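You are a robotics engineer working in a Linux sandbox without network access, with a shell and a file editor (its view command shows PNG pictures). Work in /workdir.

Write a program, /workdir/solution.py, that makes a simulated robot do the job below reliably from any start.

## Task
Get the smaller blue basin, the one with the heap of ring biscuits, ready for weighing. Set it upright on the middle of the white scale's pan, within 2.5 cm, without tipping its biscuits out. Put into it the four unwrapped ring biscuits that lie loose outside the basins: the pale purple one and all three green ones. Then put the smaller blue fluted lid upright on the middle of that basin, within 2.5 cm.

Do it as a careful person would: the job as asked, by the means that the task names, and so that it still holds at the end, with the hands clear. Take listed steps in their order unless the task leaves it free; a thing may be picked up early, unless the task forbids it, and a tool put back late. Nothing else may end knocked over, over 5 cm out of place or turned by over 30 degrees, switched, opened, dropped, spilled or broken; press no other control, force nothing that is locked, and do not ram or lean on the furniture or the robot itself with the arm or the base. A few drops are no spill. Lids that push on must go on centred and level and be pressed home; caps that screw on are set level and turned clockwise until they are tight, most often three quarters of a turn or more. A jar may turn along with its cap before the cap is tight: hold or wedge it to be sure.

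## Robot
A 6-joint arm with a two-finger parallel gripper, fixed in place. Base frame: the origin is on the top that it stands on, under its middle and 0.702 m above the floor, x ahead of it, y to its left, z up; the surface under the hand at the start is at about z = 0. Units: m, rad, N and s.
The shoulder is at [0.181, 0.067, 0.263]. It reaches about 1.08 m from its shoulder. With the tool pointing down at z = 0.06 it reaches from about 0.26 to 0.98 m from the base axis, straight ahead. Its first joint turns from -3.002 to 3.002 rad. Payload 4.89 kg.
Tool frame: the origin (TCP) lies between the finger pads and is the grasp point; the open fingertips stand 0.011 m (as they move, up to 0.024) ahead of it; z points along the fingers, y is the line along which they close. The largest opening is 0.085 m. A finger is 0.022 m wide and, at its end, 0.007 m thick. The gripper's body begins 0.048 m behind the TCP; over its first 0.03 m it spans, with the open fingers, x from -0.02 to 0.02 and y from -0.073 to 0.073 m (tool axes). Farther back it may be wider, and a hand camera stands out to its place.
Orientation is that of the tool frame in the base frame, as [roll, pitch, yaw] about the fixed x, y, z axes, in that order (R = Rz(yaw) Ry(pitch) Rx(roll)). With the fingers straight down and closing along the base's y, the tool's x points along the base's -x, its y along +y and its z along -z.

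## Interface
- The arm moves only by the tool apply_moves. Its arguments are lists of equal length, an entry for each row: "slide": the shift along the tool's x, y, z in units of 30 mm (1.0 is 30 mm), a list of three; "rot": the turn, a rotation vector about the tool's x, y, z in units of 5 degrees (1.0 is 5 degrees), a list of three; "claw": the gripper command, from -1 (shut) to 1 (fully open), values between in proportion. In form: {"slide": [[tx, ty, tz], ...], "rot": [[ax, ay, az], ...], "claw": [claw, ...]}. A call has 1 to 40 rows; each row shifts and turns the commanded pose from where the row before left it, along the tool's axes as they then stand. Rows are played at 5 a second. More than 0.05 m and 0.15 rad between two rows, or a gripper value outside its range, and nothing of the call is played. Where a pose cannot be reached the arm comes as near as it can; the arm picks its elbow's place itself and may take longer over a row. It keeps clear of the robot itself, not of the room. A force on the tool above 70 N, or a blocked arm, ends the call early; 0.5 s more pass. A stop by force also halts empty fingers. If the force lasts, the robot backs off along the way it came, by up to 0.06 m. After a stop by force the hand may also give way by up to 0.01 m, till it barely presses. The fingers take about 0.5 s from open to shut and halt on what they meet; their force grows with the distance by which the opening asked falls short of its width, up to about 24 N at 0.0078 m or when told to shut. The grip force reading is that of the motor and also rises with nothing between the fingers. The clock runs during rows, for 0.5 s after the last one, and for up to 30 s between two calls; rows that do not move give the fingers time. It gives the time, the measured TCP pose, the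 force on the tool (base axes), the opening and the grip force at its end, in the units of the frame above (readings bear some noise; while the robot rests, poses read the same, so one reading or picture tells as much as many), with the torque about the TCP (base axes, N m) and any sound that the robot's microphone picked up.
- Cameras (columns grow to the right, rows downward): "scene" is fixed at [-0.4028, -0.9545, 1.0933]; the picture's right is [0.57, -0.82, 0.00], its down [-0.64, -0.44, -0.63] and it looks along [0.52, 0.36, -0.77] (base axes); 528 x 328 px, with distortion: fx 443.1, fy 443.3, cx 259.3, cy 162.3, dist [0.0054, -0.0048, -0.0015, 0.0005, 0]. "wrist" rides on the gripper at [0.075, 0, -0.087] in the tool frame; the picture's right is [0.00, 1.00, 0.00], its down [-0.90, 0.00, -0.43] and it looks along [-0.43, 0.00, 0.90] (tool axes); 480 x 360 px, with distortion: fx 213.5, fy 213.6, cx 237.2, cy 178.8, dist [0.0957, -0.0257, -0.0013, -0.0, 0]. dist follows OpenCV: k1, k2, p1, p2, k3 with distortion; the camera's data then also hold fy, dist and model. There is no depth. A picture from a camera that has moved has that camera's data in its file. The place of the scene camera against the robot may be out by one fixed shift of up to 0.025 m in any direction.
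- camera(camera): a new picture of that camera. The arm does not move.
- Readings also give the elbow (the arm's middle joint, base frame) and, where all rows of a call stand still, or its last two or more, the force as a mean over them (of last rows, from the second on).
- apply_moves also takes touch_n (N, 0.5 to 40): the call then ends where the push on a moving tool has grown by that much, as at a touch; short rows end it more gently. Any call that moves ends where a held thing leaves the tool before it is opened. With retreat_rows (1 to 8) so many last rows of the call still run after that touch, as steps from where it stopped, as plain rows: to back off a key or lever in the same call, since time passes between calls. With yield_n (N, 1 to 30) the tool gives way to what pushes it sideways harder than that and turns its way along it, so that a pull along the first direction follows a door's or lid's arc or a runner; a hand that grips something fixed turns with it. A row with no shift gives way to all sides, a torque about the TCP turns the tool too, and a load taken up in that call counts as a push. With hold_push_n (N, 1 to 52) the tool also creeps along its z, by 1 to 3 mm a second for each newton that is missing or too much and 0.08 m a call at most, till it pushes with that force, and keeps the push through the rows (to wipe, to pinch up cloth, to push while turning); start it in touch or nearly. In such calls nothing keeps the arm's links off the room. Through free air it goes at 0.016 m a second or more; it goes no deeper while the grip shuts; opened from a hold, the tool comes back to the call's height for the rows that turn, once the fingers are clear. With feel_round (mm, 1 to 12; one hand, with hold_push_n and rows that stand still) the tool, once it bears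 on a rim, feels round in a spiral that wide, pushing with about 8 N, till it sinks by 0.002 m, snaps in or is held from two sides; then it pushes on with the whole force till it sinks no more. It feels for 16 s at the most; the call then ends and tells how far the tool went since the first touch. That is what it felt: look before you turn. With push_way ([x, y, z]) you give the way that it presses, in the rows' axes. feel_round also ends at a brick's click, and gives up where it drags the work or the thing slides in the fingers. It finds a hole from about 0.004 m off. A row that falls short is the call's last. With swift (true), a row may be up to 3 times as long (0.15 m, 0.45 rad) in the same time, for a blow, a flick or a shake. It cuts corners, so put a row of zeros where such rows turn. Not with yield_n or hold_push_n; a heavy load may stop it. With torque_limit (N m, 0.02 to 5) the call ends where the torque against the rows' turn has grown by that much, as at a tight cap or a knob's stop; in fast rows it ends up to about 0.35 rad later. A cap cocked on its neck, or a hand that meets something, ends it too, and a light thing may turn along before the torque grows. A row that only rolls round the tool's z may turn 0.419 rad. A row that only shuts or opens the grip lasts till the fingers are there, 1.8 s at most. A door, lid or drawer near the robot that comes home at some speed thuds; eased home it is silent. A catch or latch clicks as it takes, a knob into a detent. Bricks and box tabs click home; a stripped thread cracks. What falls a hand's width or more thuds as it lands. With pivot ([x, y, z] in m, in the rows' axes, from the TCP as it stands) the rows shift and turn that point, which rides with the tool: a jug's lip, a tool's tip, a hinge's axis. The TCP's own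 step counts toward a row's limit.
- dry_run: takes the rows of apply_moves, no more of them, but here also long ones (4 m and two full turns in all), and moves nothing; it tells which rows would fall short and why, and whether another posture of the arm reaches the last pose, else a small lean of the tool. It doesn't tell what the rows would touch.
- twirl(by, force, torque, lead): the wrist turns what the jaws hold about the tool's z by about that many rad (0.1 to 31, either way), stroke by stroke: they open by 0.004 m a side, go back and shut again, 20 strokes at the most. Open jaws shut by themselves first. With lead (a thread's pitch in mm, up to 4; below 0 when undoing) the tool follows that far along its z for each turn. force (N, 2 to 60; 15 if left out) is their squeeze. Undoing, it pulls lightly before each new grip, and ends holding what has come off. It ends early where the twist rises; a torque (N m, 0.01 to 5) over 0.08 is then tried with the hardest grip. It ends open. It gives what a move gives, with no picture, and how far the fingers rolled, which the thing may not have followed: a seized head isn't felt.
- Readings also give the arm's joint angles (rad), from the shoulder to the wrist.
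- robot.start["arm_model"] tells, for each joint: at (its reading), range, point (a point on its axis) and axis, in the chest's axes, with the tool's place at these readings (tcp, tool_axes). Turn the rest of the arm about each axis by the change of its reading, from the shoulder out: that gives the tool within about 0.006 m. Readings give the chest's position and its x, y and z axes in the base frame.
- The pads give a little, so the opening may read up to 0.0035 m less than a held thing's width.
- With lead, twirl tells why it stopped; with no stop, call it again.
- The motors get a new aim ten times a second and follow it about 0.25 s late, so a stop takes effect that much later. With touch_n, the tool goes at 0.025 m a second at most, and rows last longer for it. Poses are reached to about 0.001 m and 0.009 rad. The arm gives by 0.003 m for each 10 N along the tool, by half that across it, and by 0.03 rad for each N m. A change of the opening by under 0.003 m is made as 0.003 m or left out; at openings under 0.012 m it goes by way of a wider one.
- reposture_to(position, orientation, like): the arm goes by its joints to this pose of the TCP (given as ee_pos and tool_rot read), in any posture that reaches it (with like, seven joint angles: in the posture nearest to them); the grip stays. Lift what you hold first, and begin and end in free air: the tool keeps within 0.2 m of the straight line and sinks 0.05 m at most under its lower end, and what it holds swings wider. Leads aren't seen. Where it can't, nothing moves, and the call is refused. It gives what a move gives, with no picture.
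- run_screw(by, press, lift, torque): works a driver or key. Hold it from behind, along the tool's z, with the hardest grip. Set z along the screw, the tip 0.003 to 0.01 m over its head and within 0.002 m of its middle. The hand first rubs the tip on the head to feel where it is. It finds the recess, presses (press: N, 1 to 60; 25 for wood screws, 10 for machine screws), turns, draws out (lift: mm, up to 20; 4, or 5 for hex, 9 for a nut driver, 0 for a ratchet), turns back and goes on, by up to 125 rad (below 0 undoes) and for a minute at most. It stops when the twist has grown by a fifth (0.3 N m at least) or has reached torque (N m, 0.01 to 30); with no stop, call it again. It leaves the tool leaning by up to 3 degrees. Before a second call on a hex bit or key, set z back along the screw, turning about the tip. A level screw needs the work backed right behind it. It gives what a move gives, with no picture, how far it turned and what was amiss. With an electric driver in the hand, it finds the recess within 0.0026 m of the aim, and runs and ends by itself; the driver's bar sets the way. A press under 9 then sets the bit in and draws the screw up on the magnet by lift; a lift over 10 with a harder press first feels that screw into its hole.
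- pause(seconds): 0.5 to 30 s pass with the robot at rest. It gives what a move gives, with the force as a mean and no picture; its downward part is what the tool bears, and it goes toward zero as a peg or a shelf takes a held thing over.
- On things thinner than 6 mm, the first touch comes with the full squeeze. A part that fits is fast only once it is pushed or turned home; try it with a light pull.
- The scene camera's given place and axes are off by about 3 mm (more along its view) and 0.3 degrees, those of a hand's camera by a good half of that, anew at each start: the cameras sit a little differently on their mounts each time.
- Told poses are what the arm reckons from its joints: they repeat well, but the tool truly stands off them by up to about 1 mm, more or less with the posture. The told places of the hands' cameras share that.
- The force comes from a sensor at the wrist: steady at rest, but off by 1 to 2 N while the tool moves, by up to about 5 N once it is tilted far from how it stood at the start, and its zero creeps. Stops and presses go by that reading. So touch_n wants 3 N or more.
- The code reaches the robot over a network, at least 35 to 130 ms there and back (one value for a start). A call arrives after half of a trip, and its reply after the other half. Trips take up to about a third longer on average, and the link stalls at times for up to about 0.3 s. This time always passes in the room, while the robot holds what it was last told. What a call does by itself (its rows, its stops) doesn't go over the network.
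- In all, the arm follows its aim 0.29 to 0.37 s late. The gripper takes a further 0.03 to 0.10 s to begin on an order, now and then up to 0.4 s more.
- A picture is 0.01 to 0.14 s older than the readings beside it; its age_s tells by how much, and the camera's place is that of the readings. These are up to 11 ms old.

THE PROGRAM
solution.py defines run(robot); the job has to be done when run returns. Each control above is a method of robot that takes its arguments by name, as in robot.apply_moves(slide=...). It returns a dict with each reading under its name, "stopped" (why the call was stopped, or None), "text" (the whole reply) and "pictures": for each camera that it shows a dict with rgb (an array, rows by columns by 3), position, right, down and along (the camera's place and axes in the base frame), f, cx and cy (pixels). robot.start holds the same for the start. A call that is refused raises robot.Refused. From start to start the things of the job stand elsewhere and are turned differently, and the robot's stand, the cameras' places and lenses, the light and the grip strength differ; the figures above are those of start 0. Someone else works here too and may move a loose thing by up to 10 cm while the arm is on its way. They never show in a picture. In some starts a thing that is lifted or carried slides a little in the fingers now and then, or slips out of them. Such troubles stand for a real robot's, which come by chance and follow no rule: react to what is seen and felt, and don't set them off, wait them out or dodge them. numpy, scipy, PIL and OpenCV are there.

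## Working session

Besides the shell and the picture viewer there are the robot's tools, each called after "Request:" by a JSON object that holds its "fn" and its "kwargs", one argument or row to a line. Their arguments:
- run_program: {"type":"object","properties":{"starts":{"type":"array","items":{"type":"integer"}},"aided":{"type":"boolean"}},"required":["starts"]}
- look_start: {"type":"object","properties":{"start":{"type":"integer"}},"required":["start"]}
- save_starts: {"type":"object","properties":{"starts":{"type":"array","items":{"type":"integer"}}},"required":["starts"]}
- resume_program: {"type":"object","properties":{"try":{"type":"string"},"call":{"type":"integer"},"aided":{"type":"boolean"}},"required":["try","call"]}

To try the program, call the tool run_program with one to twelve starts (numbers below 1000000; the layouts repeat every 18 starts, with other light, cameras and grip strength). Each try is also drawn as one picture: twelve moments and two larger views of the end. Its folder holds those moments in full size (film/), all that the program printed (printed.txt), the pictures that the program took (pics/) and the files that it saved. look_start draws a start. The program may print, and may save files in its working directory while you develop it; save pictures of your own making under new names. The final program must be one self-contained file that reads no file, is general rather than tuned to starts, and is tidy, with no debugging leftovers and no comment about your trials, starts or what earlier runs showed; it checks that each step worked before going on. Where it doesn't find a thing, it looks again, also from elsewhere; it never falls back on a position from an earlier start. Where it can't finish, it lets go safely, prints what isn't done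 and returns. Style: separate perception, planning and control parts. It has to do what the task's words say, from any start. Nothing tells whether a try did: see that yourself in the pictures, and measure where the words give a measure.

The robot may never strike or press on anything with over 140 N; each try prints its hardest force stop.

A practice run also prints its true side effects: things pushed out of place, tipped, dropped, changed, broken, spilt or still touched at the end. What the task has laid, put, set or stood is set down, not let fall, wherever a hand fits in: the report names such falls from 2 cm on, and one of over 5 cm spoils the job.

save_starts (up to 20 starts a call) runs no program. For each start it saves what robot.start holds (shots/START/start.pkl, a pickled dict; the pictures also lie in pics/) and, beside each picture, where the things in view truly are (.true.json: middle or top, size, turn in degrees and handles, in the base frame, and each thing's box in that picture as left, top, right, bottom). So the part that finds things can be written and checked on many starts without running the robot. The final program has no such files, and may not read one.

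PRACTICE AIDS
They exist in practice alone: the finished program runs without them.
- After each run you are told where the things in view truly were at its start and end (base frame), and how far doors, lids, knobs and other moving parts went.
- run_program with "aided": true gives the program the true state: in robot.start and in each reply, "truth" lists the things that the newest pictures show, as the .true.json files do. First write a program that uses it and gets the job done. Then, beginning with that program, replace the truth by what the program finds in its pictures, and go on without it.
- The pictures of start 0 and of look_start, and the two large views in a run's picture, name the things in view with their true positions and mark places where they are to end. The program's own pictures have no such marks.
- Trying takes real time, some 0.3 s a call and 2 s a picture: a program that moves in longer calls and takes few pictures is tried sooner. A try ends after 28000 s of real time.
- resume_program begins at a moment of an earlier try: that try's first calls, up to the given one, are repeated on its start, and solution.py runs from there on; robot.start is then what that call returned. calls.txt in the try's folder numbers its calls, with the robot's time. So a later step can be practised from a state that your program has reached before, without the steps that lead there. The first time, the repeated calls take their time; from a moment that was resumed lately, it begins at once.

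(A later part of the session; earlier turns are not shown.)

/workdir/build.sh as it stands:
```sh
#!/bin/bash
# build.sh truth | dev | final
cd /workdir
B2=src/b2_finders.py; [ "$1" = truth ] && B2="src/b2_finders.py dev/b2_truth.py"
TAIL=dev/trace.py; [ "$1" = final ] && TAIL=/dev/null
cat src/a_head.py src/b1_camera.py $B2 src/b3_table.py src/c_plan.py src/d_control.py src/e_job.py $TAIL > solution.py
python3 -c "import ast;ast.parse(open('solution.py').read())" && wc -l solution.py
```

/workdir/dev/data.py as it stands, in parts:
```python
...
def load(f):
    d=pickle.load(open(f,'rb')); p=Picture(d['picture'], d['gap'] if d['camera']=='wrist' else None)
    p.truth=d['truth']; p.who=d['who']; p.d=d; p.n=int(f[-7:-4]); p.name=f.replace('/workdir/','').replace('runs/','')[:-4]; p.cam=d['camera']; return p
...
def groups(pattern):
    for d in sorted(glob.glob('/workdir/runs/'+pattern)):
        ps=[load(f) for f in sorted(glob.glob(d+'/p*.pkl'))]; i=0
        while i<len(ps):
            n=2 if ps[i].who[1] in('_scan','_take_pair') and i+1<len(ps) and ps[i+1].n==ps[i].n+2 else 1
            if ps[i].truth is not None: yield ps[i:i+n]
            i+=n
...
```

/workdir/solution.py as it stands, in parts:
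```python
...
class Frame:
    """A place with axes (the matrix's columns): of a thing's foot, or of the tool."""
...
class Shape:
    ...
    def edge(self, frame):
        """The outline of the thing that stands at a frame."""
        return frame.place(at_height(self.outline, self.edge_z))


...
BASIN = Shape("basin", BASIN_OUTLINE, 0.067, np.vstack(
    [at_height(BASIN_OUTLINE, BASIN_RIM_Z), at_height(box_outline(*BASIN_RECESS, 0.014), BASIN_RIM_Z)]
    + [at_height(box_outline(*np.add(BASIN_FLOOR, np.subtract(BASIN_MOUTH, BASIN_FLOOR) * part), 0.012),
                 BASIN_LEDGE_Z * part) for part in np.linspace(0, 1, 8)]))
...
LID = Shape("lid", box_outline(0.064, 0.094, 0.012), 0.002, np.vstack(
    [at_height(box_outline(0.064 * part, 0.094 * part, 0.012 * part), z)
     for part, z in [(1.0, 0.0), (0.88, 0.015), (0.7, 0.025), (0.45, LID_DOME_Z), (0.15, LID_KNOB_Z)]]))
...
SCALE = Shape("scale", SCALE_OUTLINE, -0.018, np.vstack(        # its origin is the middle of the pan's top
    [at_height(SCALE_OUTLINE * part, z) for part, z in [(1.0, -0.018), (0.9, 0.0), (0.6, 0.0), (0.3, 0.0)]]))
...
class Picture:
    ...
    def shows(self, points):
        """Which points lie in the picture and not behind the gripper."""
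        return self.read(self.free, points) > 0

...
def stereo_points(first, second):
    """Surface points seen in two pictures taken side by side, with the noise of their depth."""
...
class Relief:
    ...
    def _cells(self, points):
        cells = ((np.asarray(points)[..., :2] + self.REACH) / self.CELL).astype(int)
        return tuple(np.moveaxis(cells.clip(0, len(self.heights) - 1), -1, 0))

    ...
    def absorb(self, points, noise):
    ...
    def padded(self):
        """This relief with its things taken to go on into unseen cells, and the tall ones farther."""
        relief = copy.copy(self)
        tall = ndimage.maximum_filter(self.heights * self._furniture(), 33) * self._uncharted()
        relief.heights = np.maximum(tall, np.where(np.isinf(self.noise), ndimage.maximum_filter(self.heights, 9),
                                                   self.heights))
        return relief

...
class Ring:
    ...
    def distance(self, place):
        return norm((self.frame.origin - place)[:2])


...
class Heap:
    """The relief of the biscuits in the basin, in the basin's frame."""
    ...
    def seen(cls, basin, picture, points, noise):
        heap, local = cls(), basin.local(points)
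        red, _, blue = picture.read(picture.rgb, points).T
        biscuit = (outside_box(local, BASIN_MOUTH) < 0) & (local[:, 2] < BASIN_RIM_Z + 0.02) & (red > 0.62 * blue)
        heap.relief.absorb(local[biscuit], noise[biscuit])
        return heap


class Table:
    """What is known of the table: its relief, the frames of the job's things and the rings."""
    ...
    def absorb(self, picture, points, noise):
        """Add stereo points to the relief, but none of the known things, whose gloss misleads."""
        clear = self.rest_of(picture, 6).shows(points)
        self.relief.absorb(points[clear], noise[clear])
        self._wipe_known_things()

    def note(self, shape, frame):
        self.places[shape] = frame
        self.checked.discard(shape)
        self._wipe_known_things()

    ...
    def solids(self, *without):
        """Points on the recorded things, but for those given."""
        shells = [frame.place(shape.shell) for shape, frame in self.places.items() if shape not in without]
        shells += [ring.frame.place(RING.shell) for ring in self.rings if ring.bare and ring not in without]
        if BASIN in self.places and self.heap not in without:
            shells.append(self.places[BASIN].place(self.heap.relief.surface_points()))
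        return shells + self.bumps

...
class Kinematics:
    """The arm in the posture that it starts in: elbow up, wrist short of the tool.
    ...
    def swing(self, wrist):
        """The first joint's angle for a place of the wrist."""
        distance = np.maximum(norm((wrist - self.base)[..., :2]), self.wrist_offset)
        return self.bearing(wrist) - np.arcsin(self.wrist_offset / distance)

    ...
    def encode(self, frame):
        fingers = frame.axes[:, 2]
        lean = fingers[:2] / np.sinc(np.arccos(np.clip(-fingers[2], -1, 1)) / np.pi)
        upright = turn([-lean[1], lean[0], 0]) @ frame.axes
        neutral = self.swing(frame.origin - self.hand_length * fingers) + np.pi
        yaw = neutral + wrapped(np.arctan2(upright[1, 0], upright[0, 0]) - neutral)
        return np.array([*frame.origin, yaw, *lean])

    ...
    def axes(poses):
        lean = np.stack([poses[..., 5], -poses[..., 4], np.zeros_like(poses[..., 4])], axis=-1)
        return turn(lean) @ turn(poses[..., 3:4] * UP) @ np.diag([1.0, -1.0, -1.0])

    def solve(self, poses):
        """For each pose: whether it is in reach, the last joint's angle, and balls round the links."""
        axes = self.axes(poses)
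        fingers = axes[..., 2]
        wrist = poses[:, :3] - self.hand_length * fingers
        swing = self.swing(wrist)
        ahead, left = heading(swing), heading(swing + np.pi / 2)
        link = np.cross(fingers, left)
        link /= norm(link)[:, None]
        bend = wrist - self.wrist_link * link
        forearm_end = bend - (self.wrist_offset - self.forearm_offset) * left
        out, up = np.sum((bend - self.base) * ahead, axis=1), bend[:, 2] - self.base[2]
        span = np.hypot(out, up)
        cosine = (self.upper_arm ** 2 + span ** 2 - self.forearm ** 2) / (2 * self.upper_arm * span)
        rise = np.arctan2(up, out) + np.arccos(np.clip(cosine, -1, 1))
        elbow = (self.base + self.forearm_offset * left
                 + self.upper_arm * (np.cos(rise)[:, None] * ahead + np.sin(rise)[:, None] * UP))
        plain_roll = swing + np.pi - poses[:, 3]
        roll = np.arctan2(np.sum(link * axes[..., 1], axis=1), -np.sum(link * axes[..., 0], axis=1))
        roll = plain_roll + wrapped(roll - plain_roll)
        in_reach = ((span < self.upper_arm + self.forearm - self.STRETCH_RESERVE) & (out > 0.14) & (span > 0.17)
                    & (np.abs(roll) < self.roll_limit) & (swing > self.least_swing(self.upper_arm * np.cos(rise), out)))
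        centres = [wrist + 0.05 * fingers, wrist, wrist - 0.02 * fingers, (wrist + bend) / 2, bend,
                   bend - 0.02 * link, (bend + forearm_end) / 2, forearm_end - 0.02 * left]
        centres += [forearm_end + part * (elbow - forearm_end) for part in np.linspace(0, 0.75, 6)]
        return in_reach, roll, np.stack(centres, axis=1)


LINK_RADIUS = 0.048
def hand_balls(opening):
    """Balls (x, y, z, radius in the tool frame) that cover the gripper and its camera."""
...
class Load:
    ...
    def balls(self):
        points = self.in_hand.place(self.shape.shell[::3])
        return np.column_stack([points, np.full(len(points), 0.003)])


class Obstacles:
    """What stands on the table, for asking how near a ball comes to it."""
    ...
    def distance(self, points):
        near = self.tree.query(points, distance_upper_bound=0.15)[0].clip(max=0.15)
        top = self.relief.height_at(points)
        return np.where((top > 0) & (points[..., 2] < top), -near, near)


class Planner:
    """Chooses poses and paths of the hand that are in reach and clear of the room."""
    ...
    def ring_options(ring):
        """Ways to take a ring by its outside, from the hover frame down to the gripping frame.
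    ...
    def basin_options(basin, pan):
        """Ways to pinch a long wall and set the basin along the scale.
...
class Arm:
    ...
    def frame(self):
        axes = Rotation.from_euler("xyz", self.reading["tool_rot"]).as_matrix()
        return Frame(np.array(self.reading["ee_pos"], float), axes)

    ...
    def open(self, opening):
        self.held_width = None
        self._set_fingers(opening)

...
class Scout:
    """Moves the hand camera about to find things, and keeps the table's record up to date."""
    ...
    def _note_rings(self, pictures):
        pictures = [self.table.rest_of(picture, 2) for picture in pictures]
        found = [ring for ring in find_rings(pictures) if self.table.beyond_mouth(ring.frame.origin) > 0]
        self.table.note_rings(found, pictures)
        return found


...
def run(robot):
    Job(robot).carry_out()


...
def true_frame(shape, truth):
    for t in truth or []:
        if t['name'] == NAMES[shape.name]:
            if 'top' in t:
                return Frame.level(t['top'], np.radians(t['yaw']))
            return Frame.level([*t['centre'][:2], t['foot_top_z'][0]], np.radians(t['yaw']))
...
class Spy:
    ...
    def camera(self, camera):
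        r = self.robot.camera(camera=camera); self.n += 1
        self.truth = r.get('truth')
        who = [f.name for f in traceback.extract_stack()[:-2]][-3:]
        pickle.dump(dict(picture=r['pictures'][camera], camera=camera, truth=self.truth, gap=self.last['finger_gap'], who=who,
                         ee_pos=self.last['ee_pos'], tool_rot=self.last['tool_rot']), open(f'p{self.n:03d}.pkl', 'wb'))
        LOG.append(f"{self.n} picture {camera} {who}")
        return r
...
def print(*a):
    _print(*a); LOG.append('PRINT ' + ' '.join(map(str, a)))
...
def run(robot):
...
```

```bash
cd /workdir; cat dev/replay.py; cat dev/data.py | head -30; cat dev/test_rings.py | head -40
```

```text
import sys, glob, pickle, numpy as np, cv2
sys.path.insert(0,'/workdir')
from solution import *
def load(f):
    d=pickle.load(open(f,'rb')); p=Picture(d['picture'], d['gap'] if d['camera']=='wrist' else None); p.truth=d['truth']; p.who=d['who']; p.d=d; p.n=int(f[-7:-4]); return p
def replay(run_dir,k,upto):
    start=pickle.load(open(f'/workdir/shots/{k%18}/start.pkl','rb'))
    kin=Kinematics(start); T=Table()
    ps=[load(f) for f in sorted(glob.glob(run_dir+'/p*.pkl')) if int(f[-7:-4])<=upto]; i=0
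    while i<len(ps):
        p=ps[i]
        if p.who[1] in('_scan','_take_pair'):
            pair=ps[i:i+2]; i+=2
            for sh in (SCALE,BASIN,LID):
                f=true_frame(sh,pair[1].truth)
                if f and (sh not in T.places or (sh is BASIN and p.who[0]=='find')): T.note(sh,f)
            pts,noise=stereo_points(*pair); T.absorb(pair[0],pts,noise)
            if p.who[0]=='find' and BASIN in T.places and pair[0].shows(T.places[BASIN].origin): T.heap=Heap.seen(T.places[BASIN],pair[0],pts,noise)
        else:
            i+=1
            if p.d['camera']=='scene':
                for sh in (SCALE,BASIN,LID):
                    f=true_frame(sh,p.truth)
                    if f and sh not in T.places: T.note(sh,f)
    return kin,T
def draw(T,centre,half=90,scale=5,top=0.35,marks=()):
    H=T.relief.heights; c=T.relief._cells(centre); sl=np.s_[c[0]-half:c[0]+half,c[1]-half:c[1]+half]
    im=cv2.applyColorMap((H[sl]/top*255).clip(0,255).astype(np.uint8),cv2.COLORMAP_TURBO); im[np.isinf(T.relief.noise[sl])]=90
    im=cv2.resize(im,None,fx=scale,fy=scale,interpolation=0)
    px=lambda q:(int(((q[1]+1.3)/.005-c[1]+half)*scale),int(((q[0]+1.3)/.005-c[0]+half)*scale))
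    for sh,f in T.places.items():
        for q in sh.edge(f): cv2.circle(im,px(q),1,(255,255,255),-1)
    for q,r in marks:
        cv2.circle(im,px(q),int(r/.005*scale),(255,0,255),1); cv2.putText(im,f'{q[2]:.2f}',px(q),0,.4,(255,255,255),1)
    return im
def tool(p,rpy): return Frame(np.array(p,float),Rotation.from_euler('xyz',np.radians(rpy)).as_matrix())
import sys, glob, pickle, json, numpy as np, cv2
sys.path.insert(0,'/workdir')
from solution import *
def load(f):
    d=pickle.load(open(f,'rb')); p=Picture(d['picture'], d['gap'] if d['camera']=='wrist' else None)
    p.truth=d['truth']; p.who=d['who']; p.d=d; p.n=int(f[-7:-4]); p.name=f.replace('/workdir/','').replace('runs/','')[:-4]; p.cam=d['camera']; return p
def shots(ks=range(18),cams=('scene','wrist')):
    for k in ks:
        s=pickle.load(open(f'/workdir/shots/{k}/start.pkl','rb'))
        for c in cams:
            p=Picture(s['pictures'][c], s['finger_gap'] if c=='wrist' else None)
            p.truth=json.load(open(f'/workdir/shots/{k}/pics/000_{c}.true.json'))['things']; p.name=f'shot{k}{c[0]}'; p.cam=c; p.who=['shot',c,'']
            yield p
def groups(pattern):
    for d in sorted(glob.glob('/workdir/runs/'+pattern)):
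        ps=[load(f) for f in sorted(glob.glob(d+'/p*.pkl'))]; i=0
        while i<len(ps):
            n=2 if ps[i].who[1] in('_scan','_take_pair') and i+1<len(ps) and ps[i+1].n==ps[i].n+2 else 1
            if ps[i].truth is not None: yield ps[i:i+n]
            i+=n
def montage(ims, cols):
    h=max(i.shape[0] for i in ims); w=max(i.shape[1] for i in ims)
    M=np.zeros(((len(ims)+cols-1)//cols*h,cols*w,3),np.uint8)
    for k,i in enumerate(ims): M[k//cols*h:k//cols*h+i.shape[0],k%cols*w:k%cols*w+i.shape[1]]=i
    return M
def crop(p,c,half=0.045,n=96):
    u=np.linspace(-half,half,n); P=np.stack(np.broadcast_arrays(c[0]+u[:,None],c[1]+u[None],c[2]),-1)
    return cv2.remap(p.rgb,p.project(P).astype(np.float32),None,cv2.INTER_CUBIC)[:,:,::-1].copy()
import sys,time,collections; sys.path.insert(0,'/workdir/dev')
from data import *
import solution as S
pattern=sys.argv[1] if len(sys.argv)>1 else '0[01][28]_*'
G=([[p] for p in shots(cams=('scene',))] if len(sys.argv)<2 else [])+[g for g in groups(pattern) if len(g)==2 or g[0].who[1]=='glance_at_ring' or g[0].cam=='scene']
R=collections.defaultdict(list); ims=[]; dts=[]
for g in G:
    p=g[0]; mode='scene' if p.cam=='scene' else 'glance' if p.who[1]=='glance_at_ring' else 'high' if p.camera.origin[2]>0.42 else 'close' if p.who[0] in('_check_ring','find_ring','_find_ring') else 'aside'
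    b=true_frame(BASIN,p.truth)
    T=[t for t in p.truth if t['name']=='ring biscuit' and t['centre'][2]<0.016 and not (b and outside_box(b.local(t['centre']),BASIN_MOUTH)<0)]
    for sh in (BASIN,LID,SCALE):
        f=true_frame(sh,p.truth)
        for q in g:
            if f: q.hide(f.place(sh.shell),2)
    t0=time.process_time(); rs=S._find_rings(g); dts.append(time.process_time()-t0); hit=set()
    for r in rs:
        ts=[k for k,t in enumerate(T) if r.distance(t['centre'])<(0.042 if mode=='scene' else 0.025)]
        c=crop(p,r.frame.origin+0.008*UP,n=80); cv2.putText(c,f"{mode[0]} {r.colour[0]} {r.doubt:.2f}",(0,10),0,.35,(0,255,255))
        if ts:
            t=T[ts[0]]; hit.add(ts[0]); col='purple' if t['size'][0]<0.0355 else 'green'
            aimed=norm((p.view_middle()-t['centre'])[:2])<0.12
            R[mode+('*' if aimed and mode!='scene' else '')].append([*(1000*(r.frame.origin-[*t['centre'][:2],t['foot_top_z'][0]])),r.doubt])
            if col!=r.colour or r.doubt>0.9: ims.append(c); cv2.circle(c,(74,74),4,(0,255,0),-1)
        else:
            R[mode+' other '+r.colour].append([0,0,0,r.doubt])
            if r.doubt<1.2: ims.append(c); cv2.circle(c,(74,74),4,(0,0,255),-1)
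    for k,t in enumerate(T):
        if k not in hit and p.shows(t['centre']+RING.shell*1.3).all():
            c=crop(p,np.array(t['centre']),n=80); cv2.putText(c,f"{mode[0]} miss",(0,10),0,.35,(0,255,255)); ims.append(c)
for k in sorted(R):
    v=np.array(R[k]); print(k,len(v),'' if 'other' in k else f"err {v[:,:3].mean(0).round(1)} sd {v[:,:3].std(0).round(1)} max {np.abs(v[:,:3]).max(0).round(1)}",'doubt',np.percentile(v[:,3],[0,5,50,95,100]).round(2))
print('time',np.mean(dts),max(dts)); cv2.imwrite('/tmp/m.png',montage(ims[:90],18))
```

```bash
cd /workdir; ./build.sh dev >/dev/null; cat > dev/replay.py <<'E'
import sys; sys.path.insert(0,'/workdir/dev')
from data import *
import solution as S
def replay(run,upto):
    """the table's record as the scout would have it after call upto"""
    k=int(run.split('start')[1]); kin=Kinematics(pickle.load(open(f'/workdir/shots/{k%18}/start.pkl','rb')))
    T=Table(); sc=Scout(None,Planner(kin),None,T)
    for g in groups(run):
        if g[0].n>upto: break
        if len(g)==2:
            for sh in (SCALE,BASIN,LID):
                f=true_frame(sh,g[1].truth)
                if f and (g[0].who[0]=='_check' or sh not in T.places): T.note(sh,f)
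            if g[0].camera.origin[2]>0.42 or g[0].who[0]=='_check_ring': sc._note_rings(g)
            pts,noise=stereo_points(*g); T.absorb(g[0],pts,noise)
            if g[0].who[0]=='_check' and BASIN in T.places and g[0].shows(T.places[BASIN].origin): T.heap=Heap.seen(T.places[BASIN],g[0],pts,noise)
        elif g[0].cam=='scene':
            for sh in (SCALE,BASIN,LID):
                f=true_frame(sh,g[0].truth)
                if f and sh not in T.places: T.note(sh,f)
        last=g[-1]
    return kin,T,Frame(np.array(last.d['ee_pos']),Rotation.from_euler('xyz',last.d['tool_rot']).as_matrix())
def draw(T,centre,half=70,scale=4,top=0.35,padded=True):
    H=(T.relief.padded() if padded else T.relief).heights; c=T.relief._cells(centre); sl=np.s_[c[0]-half:c[0]+half,c[1]-half:c[1]+half]
    im=cv2.applyColorMap((H[sl]/top*255).clip(0,255).astype(np.uint8),cv2.COLORMAP_TURBO); u=np.isinf(T.relief.noise[sl]); im[u]=im[u]//2+60
    im=cv2.resize(im,None,fx=scale,fy=scale,interpolation=0)
    px=lambda q:(int(((q[1]+1.3)/.005-c[1]+half)*scale),int(((q[0]+1.3)/.005-c[0]+half)*scale))
    for sh,f in T.places.items():
        for q in sh.edge(f): cv2.circle(im,px(q),1,(255,255,255),-1)
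    cv2.circle(im,px(centre),int(0.018/.005*scale),(255,0,255),1)
    return im
def why(kin,T,options,without,gap):
    pl=Planner(kin); ob=Obstacles(T.relief.padded(),T.solids(*without)); balls=hand_balls(gap); out=[]
    for c,frames in options:
        P=np.array([kin.encode(f) for f in frames]); ok,roll,links=kin.solve(P)
        hand=P[:,None,:3]+balls[:,:3]@kin.axes(P).transpose(0,2,1)
        h=ob.distance(hand)-balls[:,3]; l=ob.distance(links)-LINK_RADIUS-pl.LINK_MARGIN
        out.append(dict(cost=c,ok=ok,roll=roll.round(1),hand=h.min(1).round(3),hb=h.argmin(1),link=l.min(1).round(3),lb=l.argmin(1),swing=kin.swing(links[:,1]).round(2),room=min(h.min(),l.min()) if ok.all() else -9,P=P))
    return out
E
cat > /tmp/r.py <<'E'
import sys; sys.path.insert(0,'/workdir/dev')
from replay import *
kin,T,here=replay('021_start53',162); ring=min(T.rings,key=lambda r:r.distance(np.array([0.004,-0.689,0]))); print(ring.frame.origin,ring.colour,ring.doubt)
o=why(kin,T,Planner.ring_options(ring.frame),[ring],0.056)
print('in reach',sum(x['room']>-9 for x in o),'clear',sum(x['room']>0 for x in o))
for x in sorted(o,key=lambda x:-x['room'])[:4]: print({k:v for k,v in x.items() if k not in('P','ok')})
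a=draw(T,ring.frame.origin)
kin,T,here=replay('021_start15',61)
for x in why(kin,T,Planner.basin_options(T.places[BASIN],T.places[SCALE]),[BASIN],0.042): print({k:v for k,v in x.items() if k not in('P','cost','room')})
cv2.imwrite('/tmp/a.png',np.hstack([a,draw(T,np.array([0.22,-0.55,0]))]))
E
python3 /tmp/r.py | sed 's/array//g'
```

```text
[ 0.00737572 -0.68753483  0.00835757] green -0.23455161
in reach 210 clear 0
{'cost': np.float64(1.759470216688029), 'roll': ([-2.2, -2.3, -2.3, -2.3]), 'hand': ([0.012, 0.015, 0.024, 0.01 ]), 'hb': ([22, 25, 25, 26]), 'link': ([ 0.02 ,  0.005, -0.005, -0.007]), 'lb': ([7, 7, 7, 7]), 'swing': ([-1.61, -1.63, -1.65, -1.65]), 'room': np.float64(-0.007078819113403849)}
{'cost': np.float64(1.759470216688029), 'roll': ([0.9, 0.9, 0.8, 0.8]), 'hand': ([0.012, 0.015, 0.024, 0.01 ]), 'hb': ([21, 25, 25, 26]), 'link': ([ 0.02 ,  0.005, -0.005, -0.007]), 'lb': ([7, 7, 7, 7]), 'swing': ([-1.61, -1.63, -1.65, -1.65]), 'room': np.float64(-0.007078819113403911)}
{'cost': np.float64(1.759470216688029), 'roll': ([-2.6, -2.6, -2.6, -2.6]), 'hand': ([-0.007, -0.008, -0.003, -0.01 ]), 'hb': ([25, 29, 29, 26]), 'link': ([ 0.029,  0.01 ,  0.003, -0.01 ]), 'lb': ([7, 0, 7, 0]), 'swing': ([-1.67, -1.69, -1.7 , -1.7 ]), 'room': np.float64(-0.010370906686262102)}
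{'cost': np.float64(1.759470216688029), 'roll': ([0.6, 0.6, 0.5, 0.5]), 'hand': ([-0.007, -0.005, -0.003, -0.01 ]), 'hb': ([25, 26, 27, 26]), 'link': ([ 0.029,  0.01 ,  0.003, -0.01 ]), 'lb': ([7, 0, 7, 0]), 'swing': ([-1.67, -1.69, -1.7 , -1.7 ]), 'room': np.float64(-0.010370906686262102)}
{'ok': ([False,  True,  True]), 'roll': ([-1.4, -1.5, -0.1]), 'hand': ([0.011, 0.003, 0.02 ]), 'hb': ([29,  1,  2]), 'link': ([0.041, 0.011, 0.004]), 'lb': ([0, 8, 9]), 'swing': ([-1.18, -1.2 , -1.4 ])}
{'ok': ([False,  True,  True]), 'roll': ([-1.4, -1.5,  2.4]), 'hand': ([0.011, 0.003, 0.02 ]), 'hb': ([29,  1,  0]), 'link': ([0.041, 0.011, 0.087]), 'lb': ([0, 8, 0]), 'swing': ([-1.18, -1.2 , -1.89])}
{'ok': ([ True,  True,  True]), 'roll': ([1.6, 1.6, 2.4]), 'hand': ([0.058, 0.01 , 0.02 ]), 'hb': ([1, 1, 0]), 'link': ([ 0.033, -0.022,  0.087]), 'lb': ([7, 7, 0]), 'swing': ([-1.29, -1.29, -1.89])}
{'ok': ([ True,  True,  True]), 'roll': ([ 1.6,  1.6, -0.1]), 'hand': ([0.058, 0.01 , 0.02 ]), 'hb': ([1, 1, 2]), 'link': ([ 0.033, -0.022,  0.004]), 'lb': ([7, 7, 9]), 'swing': ([-1.29, -1.29, -1.4 ])}
{'ok': ([False,  True, False]), 'roll': ([1.7, 1.7, 3. ]), 'hand': ([-0.017,  0.003,  0.02 ]), 'hb': ([27,  2,  1]), 'link': ([0.041, 0.011, 0.004]), 'lb': ([0, 8, 9]), 'swing': ([-1.18, -1.2 , -1.4 ])}
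{'ok': ([False,  True,  True]), 'roll': ([ 1.7,  1.7, -0.7]), 'hand': ([-0.017,  0.003,  0.02 ]), 'hb': ([27,  2,  3]), 'link': ([0.041, 0.011, 0.087]), 'lb': ([0, 8, 0]), 'swing': ([-1.18, -1.2 , -1.89])}
{'ok': ([ True,  True,  True]), 'roll': ([-1.5, -1.5, -0.7]), 'hand': ([0.044, 0.01 , 0.02 ]), 'hb': ([27,  2,  3]), 'link': ([ 0.033, -0.022,  0.087]), 'lb': ([7, 7, 0]), 'swing': ([-1.29, -1.29, -1.89])}
{'ok': ([ True,  True, False]), 'roll': ([-1.5, -1.5,  3. ]), 'hand': ([0.044, 0.01 , 0.02 ]), 'hb': ([27,  2,  1]), 'link': ([ 0.033, -0.022,  0.004]), 'lb': ([7, 7, 9]), 'swing': ([-1.29, -1.29, -1.4 ])}
```

View /tmp/a.png

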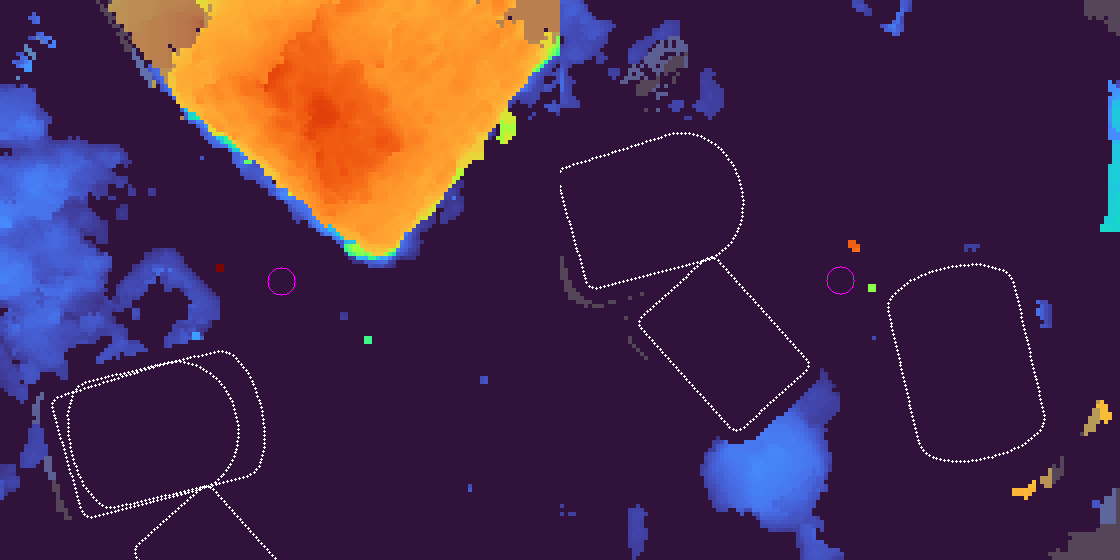

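```bash
cd /workdir && ls && wc -l src/* && cat src/a_head.py src/b1_camera.py
```

```text
build.sh
dev
faults.sh
pics
runs
shots
solution.py
src
start0
view
  220 src/a_head.py
  195 src/b1_camera.py
  289 src/b2_finders.py
   77 src/b3_table.py
  301 src/c_plan.py
  148 src/d_control.py
  439 src/e_job.py
 1669 total
"""Set the small basin on the scale, put the four loose ring biscuits into it and lid it.

The file has five parts: geometry and the things' shapes, perception (what the pictures
show), planning (where the hand may go), control (moving the arm) and the job itself.
Lengths are in metres, angles in radians and places in the robot's base frame.
"""
import copy
from collections import Counter
from dataclasses import dataclass

import cv2
import numpy as np
from scipy import ndimage
from scipy.optimize import least_squares
from scipy.spatial import cKDTree
from scipy.spatial.transform import Rotation


class Unfinished(Exception):
    """The job cannot be carried on."""


class Setback(Exception):
    """A step went wrong in a way that a new look and another attempt may mend."""


class NoWay(Setback):
    """None of a step's poses can be reached clear of the room."""


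class Bump(Setback):
    """The arm was stopped where the air was taken to be free."""


# ======================================================================================
# Geometry and the things' shapes
# ======================================================================================

UP = np.array([0.0, 0.0, 1.0])


def norm(vectors):
    return np.linalg.norm(vectors, axis=-1)


def wrapped(angle, period=2 * np.pi):
    """The angle brought into half a period on either side of zero."""
    return (angle + period / 2) % period - period / 2


def heading(angle):
    """Level unit vectors that point along the angles."""
    return np.stack([np.cos(angle), np.sin(angle), np.zeros_like(angle)], axis=-1)


def turn(vector):
    """The matrices of rotation vectors."""
    vector = np.asarray(vector, float)
    return Rotation.from_rotvec(vector.reshape(-1, 3)).as_matrix().reshape(vector.shape + (3,))


@dataclass(frozen=True)
class Frame:
    """A place with axes (the matrix's columns): of a thing's foot, or of the tool."""
    origin: np.ndarray
    axes: np.ndarray

    @classmethod
    def level(cls, origin, yaw):
        return cls(np.array(origin, float), turn(yaw * UP))

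    @property
    def yaw(self):
        return np.arctan2(self.axes[1, 0], self.axes[0, 0])

    @property
    def tilt(self):
        return np.arccos(min(1.0, abs(self.axes[2, 2])))

    def place(self, points):
        """Points of this frame, in the outer frame."""
        return np.asarray(points, float) @ self.axes.T + self.origin

    def local(self, points):
        """Points of the outer frame, in this frame."""
        return (np.asarray(points, float) - self.origin) @ self.axes

    def __matmul__(self, inner):
        return Frame(self.place(inner.origin), self.axes @ inner.axes)

    def inverse(self):
        return Frame(self.local(np.zeros(3)), self.axes.T)

    def shifted(self, by):
        return Frame(self.origin + by, self.axes)

    def backed_off(self, distance):
        """The frame moved against its own z: for the tool, away from its work."""
        return self.shifted(-distance * self.axes[:, 2])

    def levelled(self):
        return Frame.level(self.origin, self.yaw)


HALF_TURN = Frame.level(np.zeros(3), np.pi)


def is_near(frame, other, within):
    """Whether there is a frame, and it lies within a distance of another as seen from above."""
    return frame is not None and norm((frame.origin - other.origin)[:2]) < within


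def hand_frame(origin, yaw, pitch=0.0, roll=0.0):
    """The tool pointing down with its x along yaw, then turned about its own y and x."""
    axes = turn(yaw * UP) @ np.diag([1.0, -1.0, -1.0]) @ turn([0, pitch, 0]) @ turn([roll, 0, 0])
    return Frame(np.array(origin, float), axes)


def box_outline(half_x, half_y, corner, spacing=0.005):
    """Points round a rectangle with rounded corners, anticlockwise."""
    arc = np.linspace(0, np.pi / 2, 12)
    parts = [heading(arc + k * np.pi / 2)[:, :2] * corner
             + np.multiply(signs, (half_x - corner, half_y - corner))
             for k, signs in enumerate([(1, 1), (-1, 1), (-1, -1), (1, -1)])]
    return evenly_spaced(np.vstack(parts), spacing)


def evenly_spaced(corners, spacing=0.005):
    """Points at even steps round a closed polygon."""
    loop = np.vstack([corners, corners[:1]])
    along = np.concatenate([[0], np.cumsum(norm(np.diff(loop, axis=0)))])
    steps = np.linspace(0, along[-1], int(along[-1] / spacing), endpoint=False)
    return np.column_stack([np.interp(steps, along, loop[:, k]) for k in range(2)])


def mirrored(quarter):
    """The closed polygon whose first quarter is given, anticlockwise."""
    half = np.vstack([quarter, np.multiply(quarter, (-1, 1))[::-1]])
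    return np.vstack([half, -half])


def outside_box(points, halves):
    """How far points lie outside a rectangle round the origin; below zero within it."""
    return (np.abs(np.asarray(points)[..., :2]) - halves).max(axis=-1)


def distance_from_stretch(points, first, last):
    """How far points lie from the straight stretch between two places, as seen from above."""
    offsets, stretch = (points - first)[:, :2], (last - first)[:2]
    return norm(offsets - np.clip(offsets @ stretch / (stretch @ stretch), 0, 1)[:, None] * stretch)


def at_height(points, z):
    return np.column_stack([points, np.full(len(points), z)])


@dataclass(frozen=True, eq=False)
class Shape:
    """A flat-footed thing in its own frame: origin under its middle, y along its length."""
    name: str
    outline: np.ndarray     # the edge seen from above
    edge_z: float           # the height of that edge
    shell: np.ndarray       # points all over its surface

    @property
    def halves(self):
        return np.abs(self.outline).max(axis=0)

    def edge(self, frame):
        """The outline of the thing that stands at a frame."""
        return frame.place(at_height(self.outline, self.edge_z))


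TABLE_Z = 0.003                         # between the bare top and the cloths on it

BASIN_RIM_Z = 0.068
BASIN_LEDGE_Z = 0.061                   # the lid rests on this step inside the rim
BASIN_FLOOR_Z = 0.003
BASIN_FLOOR = (0.049, 0.073)            # half widths, as are the next two
BASIN_MOUTH = (0.057, 0.086)
BASIN_RECESS = (0.0655, 0.095)
BASIN_PINCH = np.array([0.0627, 0.0, 0.0542])       # the TCP when a long wall is held
BASIN_PINCH_LEAN = np.radians(35)                   # it brings the outer fingertip under the flange
BASIN_PINCH_WIDTH = 0.015
BASIN_OUTLINE = evenly_spaced(mirrored([
    (0.0805, 0.0), (0.0805, 0.083), (0.078, 0.094), (0.071, 0.103), (0.060, 0.109),
    (0.045, 0.116), (0.025, 0.120), (0.005, 0.1215)]))
BASIN = Shape("basin", BASIN_OUTLINE, 0.067, np.vstack(
    [at_height(BASIN_OUTLINE, BASIN_RIM_Z), at_height(box_outline(*BASIN_RECESS, 0.014), BASIN_RIM_Z)]
    + [at_height(box_outline(*np.add(BASIN_FLOOR, np.subtract(BASIN_MOUTH, BASIN_FLOOR) * part), 0.012),
                 BASIN_LEDGE_Z * part) for part in np.linspace(0, 1, 8)]))

LID_KNOB_Z = 0.043                      # the top of the knob
LID_DOME_Z = 0.028                      # the top of the dome round the knob
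LID_KNOB_WIDTH = 0.026
LID = Shape("lid", box_outline(0.064, 0.094, 0.012), 0.002, np.vstack(
    [at_height(box_outline(0.064 * part, 0.094 * part, 0.012 * part), z)
     for part, z in [(1.0, 0.0), (0.88, 0.015), (0.7, 0.025), (0.45, LID_DOME_Z), (0.15, LID_KNOB_Z)]]))

PAN_Z = 0.043                           # the pan's height over the table
SCALE_OUTLINE = evenly_spaced(np.vstack([
    heading(np.linspace(0, np.pi, 24))[:, :2] * (0.0817, 0.0687) + (0.0, 0.0253),
    [(-0.078, -0.115), (-0.075, -0.122), (-0.068, -0.125), (0.068, -0.125), (0.075, -0.122), (0.078, -0.115)]]))
SCALE = Shape("scale", SCALE_OUTLINE, -0.018, np.vstack(        # its origin is the middle of the pan's top
    [at_height(SCALE_OUTLINE * part, z) for part, z in [(1.0, -0.018), (0.9, 0.0), (0.6, 0.0), (0.3, 0.0)]]))

RING_RADIUS = 0.018
RING_HEIGHT = 0.015
RING = Shape("ring biscuit", heading(np.arange(12) * np.pi / 6)[:, :2] * RING_RADIUS, RING_HEIGHT / 2, np.vstack(
    [heading(np.arange(24) * np.pi / 12) * radius + z * UP
     for radius, z in [(0.012, 0.0), (RING_RADIUS, RING_HEIGHT / 2), (0.012, RING_HEIGHT)]]))

CAMERA_PLACE = np.array([0.075, 0.0, -0.087])       # in the tool frame
CAMERA_SLANT = np.arcsin(0.43)                      # of its view, toward the fingers
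WIDEST_OPENING = 0.085


def fingertip_reach(opening):
    """How far the fingertips stand ahead of the TCP; they swing forward as they shut."""
    return np.sqrt(0.05715 ** 2 - (opening / 2 - 0.0049) ** 2) - 0.032


# ======================================================================================
# Perception
# ======================================================================================

class Picture:
    """One picture with its camera. For the hand camera, give the fingers' opening too."""

    def __init__(self, data, finger_gap=None):
        self.rgb = np.asarray(data["rgb"])
        self.height, self.width = self.rgb.shape[:2]
        left, _, right = np.linalg.svd(np.column_stack([data["right"], data["down"], data["along"]]))
        self.camera = Frame(np.array(data["position"], float), left @ right)
        self.focal = np.array([data["f"], data.get("fy", data["f"])], float)
        self.centre = np.array([data["cx"], data["cy"]], float)
        self.distortion = np.array(data.get("dist", np.zeros(5)), float)
        self.free = np.pad(np.ones((self.height - 4, self.width - 4), np.uint8), 2)
        if finger_gap is not None:
            self._hide_gripper(finger_gap)

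    def _hide_gripper(self, gap):
        sine, cosine = np.sin(CAMERA_SLANT), np.cos(CAMERA_SLANT)
        mount = Frame(CAMERA_PLACE, np.array([[0, -cosine, -sine], [1, 0, 0], [0, -sine, cosine]]))
        pad, tip = gap / 2, fingertip_reach(gap)
        slices = [(0.011, pad, pad + 0.008, tip), (0.011, pad, pad + 0.010, tip - 0.036),
                  (0.020, pad - 0.003, pad + 0.034, tip - 0.046), (0.020, 0.008, 0.075, -0.062)]
        corners = [[(sx * x, y, z) for sx in (1, -1) for y in (inner, outer)] for x, inner, outer, z in slices]
        parts = [corners[k] + corners[k + 1] for k in range(3)]
        parts.append([(x, y, z) for x in (0.021, -0.02) for y in (0, 0.03) for z in (-0.046, -0.07)])
        tool = self.camera @ mount.inverse()
        for part in parts:
            for side in (1, -1):
                self.free &= 1 - self._silhouette(tool.place(np.multiply(part, (1, side, 1))), 5)

    def without(self, bodies, border):
        """This picture, leaving out of account what convex bodies cover and some pixels round them."""
        picture = copy.copy(self)
        for points in bodies:
            picture.free = picture.free & (1 - self._silhouette(points, border))
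        return picture

    def _pixels(self, flat):
        k1, k2, p1, p2, k3 = self.distortion
        x, y = flat[..., 0], flat[..., 1]
        r2 = np.minimum(x * x + y * y, 2.5)
        gain = 1 + r2 * (k1 + r2 * (k2 + r2 * k3))
        bent = np.stack([x * gain + 2 * p1 * x * y + p2 * (r2 + 2 * x * x),
                         y * gain + 2 * p2 * x * y + p1 * (r2 + 2 * y * y)], axis=-1)
        return bent * self.focal + self.centre

    def project(self, points):
        """The pixels of points; those behind the camera land far outside the picture."""
        seen = self.camera.local(points)
        pixels = self._pixels(seen[..., :2] / np.maximum(seen[..., 2:], 1e-6))
        return np.where(seen[..., 2:] > 0.01, pixels, -1e4).clip(-1e4, 1e4)

    def sample(self, image, pixels):
        """An image of this picture's size, read at an array (rows by columns by 2) of pixels."""
        if not pixels.size:
            return np.zeros(pixels.shape[:2] + image.shape[2:])
        return cv2.remap(image, pixels.astype(np.float32), None, cv2.INTER_LINEAR)

    def shows(self, points):
        """Which points lie in the picture and not behind the gripper."""
        return self.read(self.free, points) > 0

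    def _silhouette(self, points, border):
        mask = np.zeros_like(self.free)
        ahead = points[self.camera.local(points)[:, 2] > 0.01]
        if len(ahead):
            hull = cv2.convexHull(self.project(ahead).round().astype(np.int32))
            cv2.polylines(cv2.fillConvexPoly(mask, hull, 1), [hull], True, 1, 2 * border + 1)
        return mask

    def read(self, image, points):
        """An image of this picture's size, read where points show."""
        x, y = np.moveaxis(self.project(points).round().astype(int), -1, 0)
        return image[y.clip(0, self.height - 1), x.clip(0, self.width - 1)]

    def view_middle(self):
        """The point of the table in the middle of the picture."""
        return self.camera.backed_off(self.camera.origin[2] / self.camera.axes[2, 2]).origin


def stereo_points(first, second):
    """Surface points seen in two pictures taken side by side, with the noise of their depth."""
    if (second.camera.origin - first.camera.origin) @ first.camera.axes[:, 0] < 0:
        first, second = second, first
    baseline = second.camera.origin - first.camera.origin
    across = baseline / norm(baseline)
    below = np.cross(first.camera.axes[:, 2], across)
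    below /= norm(below)
    focal, span = first.focal[0], 96
    columns, rows = np.meshgrid(np.arange(first.width) - first.width / 2,
                                np.arange(first.height) - first.height / 2)
    rays = (np.stack([columns, rows, np.full_like(rows, focal)], axis=-1) / focal
            @ np.array([across, below, np.cross(across, below)]))
    images, usable = [], []
    for picture in (first, second):
        pixels = picture.project(picture.camera.origin + rays)
        images.append(cv2.copyMakeBorder(picture.sample(picture.rgb, pixels), 0, 0, span, 0, cv2.BORDER_CONSTANT))
        usable.append(cv2.erode(picture.sample(picture.free, pixels), np.ones((7, 7), np.uint8)) > 0)
    matcher = cv2.StereoSGBM_create(0, span, 7, P1=8 * 147, P2=48 * 147, disp12MaxDiff=1, preFilterCap=31,
                                    uniquenessRatio=12, speckleWindowSize=120, speckleRange=1,
                                    mode=cv2.STEREO_SGBM_MODE_HH)
    shift = matcher.compute(*images)[:, span:] / 16
    partner = np.round(np.arange(first.width) - shift).astype(int)
    good = ((shift > 6) & (shift < span - 3) & usable[0] & (partner >= 0)
            & np.take_along_axis(usable[1], partner.clip(0, first.width - 1), axis=1))
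    depth = focal * norm(baseline) / shift[good]
    return first.camera.origin + rays[good] * depth[:, None], 0.25 * depth / shift[good]


class Relief:
    """A grid of the heights of what stands on the table, made from stereo pairs."""
    CELL = 0.005
    REACH = 1.3
    MOST_NOISE = 0.012
    FURNITURE_Z = 0.15      # what is taller than this is taken to stay where it is

    def __init__(self):
        size = int(2 * self.REACH / self.CELL)
        self.heights = np.zeros((size, size))
        self.noise = np.full((size, size), np.inf)

    def _cells(self, points):
        cells = ((np.asarray(points)[..., :2] + self.REACH) / self.CELL).astype(int)
        return tuple(np.moveaxis(cells.clip(0, len(self.heights) - 1), -1, 0))

    def _furniture(self):
        return ndimage.binary_opening(self.heights > self.FURNITURE_Z, np.ones((3, 3)))

    def _uncharted(self):
        return ndimage.binary_opening(np.isinf(self.noise), np.ones((5, 5)))

    def _places(self, mask):
        return (np.argwhere(mask) + 0.5) * self.CELL - self.REACH

    def absorb(self, points, noise):
        keep = (points[:, 2] > -0.04) & (points[:, 2] < 0.4) & (noise < self.MOST_NOISE)
        cells = self._cells(points[keep])
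        tops, spread = np.full_like(self.heights, -1), np.zeros_like(self.heights)
        np.maximum.at(tops, cells, points[keep, 2])
        np.maximum.at(spread, cells, noise[keep])
        seen = tops > -1
        tops[tops < 0.009 + 2.5 * spread] = 0
        tops = np.minimum(tops, ndimage.rank_filter(tops, -4, size=3) + 0.005)
        tops[tops <= 0.005] = 0
        sharper = seen & (spread < 0.7 * self.noise) & ~ndimage.binary_dilation(self._furniture(), iterations=3)
        self.heights = np.where(sharper, tops, np.maximum(self.heights, tops))
        self.noise[seen] = np.minimum(self.noise, spread)[seen]

    def distrust(self):
        """Let the next pictures overrule those so far."""
        self.noise *= 2

    def wipe(self, outline, border, below):
        """Forget what stood within a border round an outline and was lower than a height."""
        mask = np.zeros(self.heights.shape, np.uint8)
        hull = cv2.convexHull(np.column_stack(self._cells(outline)[::-1]).astype(np.int32))
        cv2.fillConvexPoly(mask, hull, 1)
        cv2.polylines(mask, [hull], True, 1, 2 * round(border / self.CELL) + 1)
        self.heights[(mask > 0) & (self.heights < below)] = 0
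        self.noise[(mask > 0) & np.isinf(self.noise)] = self.MOST_NOISE

    def height_at(self, points):
        return self.heights[self._cells(points)]

    def furniture_frontier(self):
        """Points on tall things beyond which the table has not been seen."""
        frontier = self._furniture() & ndimage.binary_dilation(self._uncharted(), iterations=2)
        return at_height(self._places(frontier), self.FURNITURE_Z)

    def crowding(self, points):
        """For each point, the share of its neighbourhood that is not known to be bare table."""
        around = np.asarray(points)[:, None] + heading(np.arange(8) * np.pi / 4)[:, :2] * 0.03
        cells = self._cells(around)
        return ((self.heights[cells] > 0) | np.isinf(self.noise[cells])).mean(axis=1)

    def padded(self):
        """This relief with its things taken to go on into unseen cells, and the tall ones farther."""
        relief = copy.copy(self)
        tall = ndimage.maximum_filter(self.heights * self._furniture(), 33) * self._uncharted()
        relief.heights = np.maximum(tall, np.where(np.isinf(self.noise), ndimage.maximum_filter(self.heights, 9),
                                                   self.heights))
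        return relief

    def surface_points(self):
        """Points on the cells' tops and down their free sides."""
        raised = self.heights > 0
        places, tops = self._places(raised), self.heights[raised]
        feet = ndimage.minimum_filter(self.heights, 3)[raised]
        return np.vstack([np.column_stack([places, tops - drop])[tops - drop >= feet]
                          for drop in np.arange(0, 0.4, 0.01)])
```

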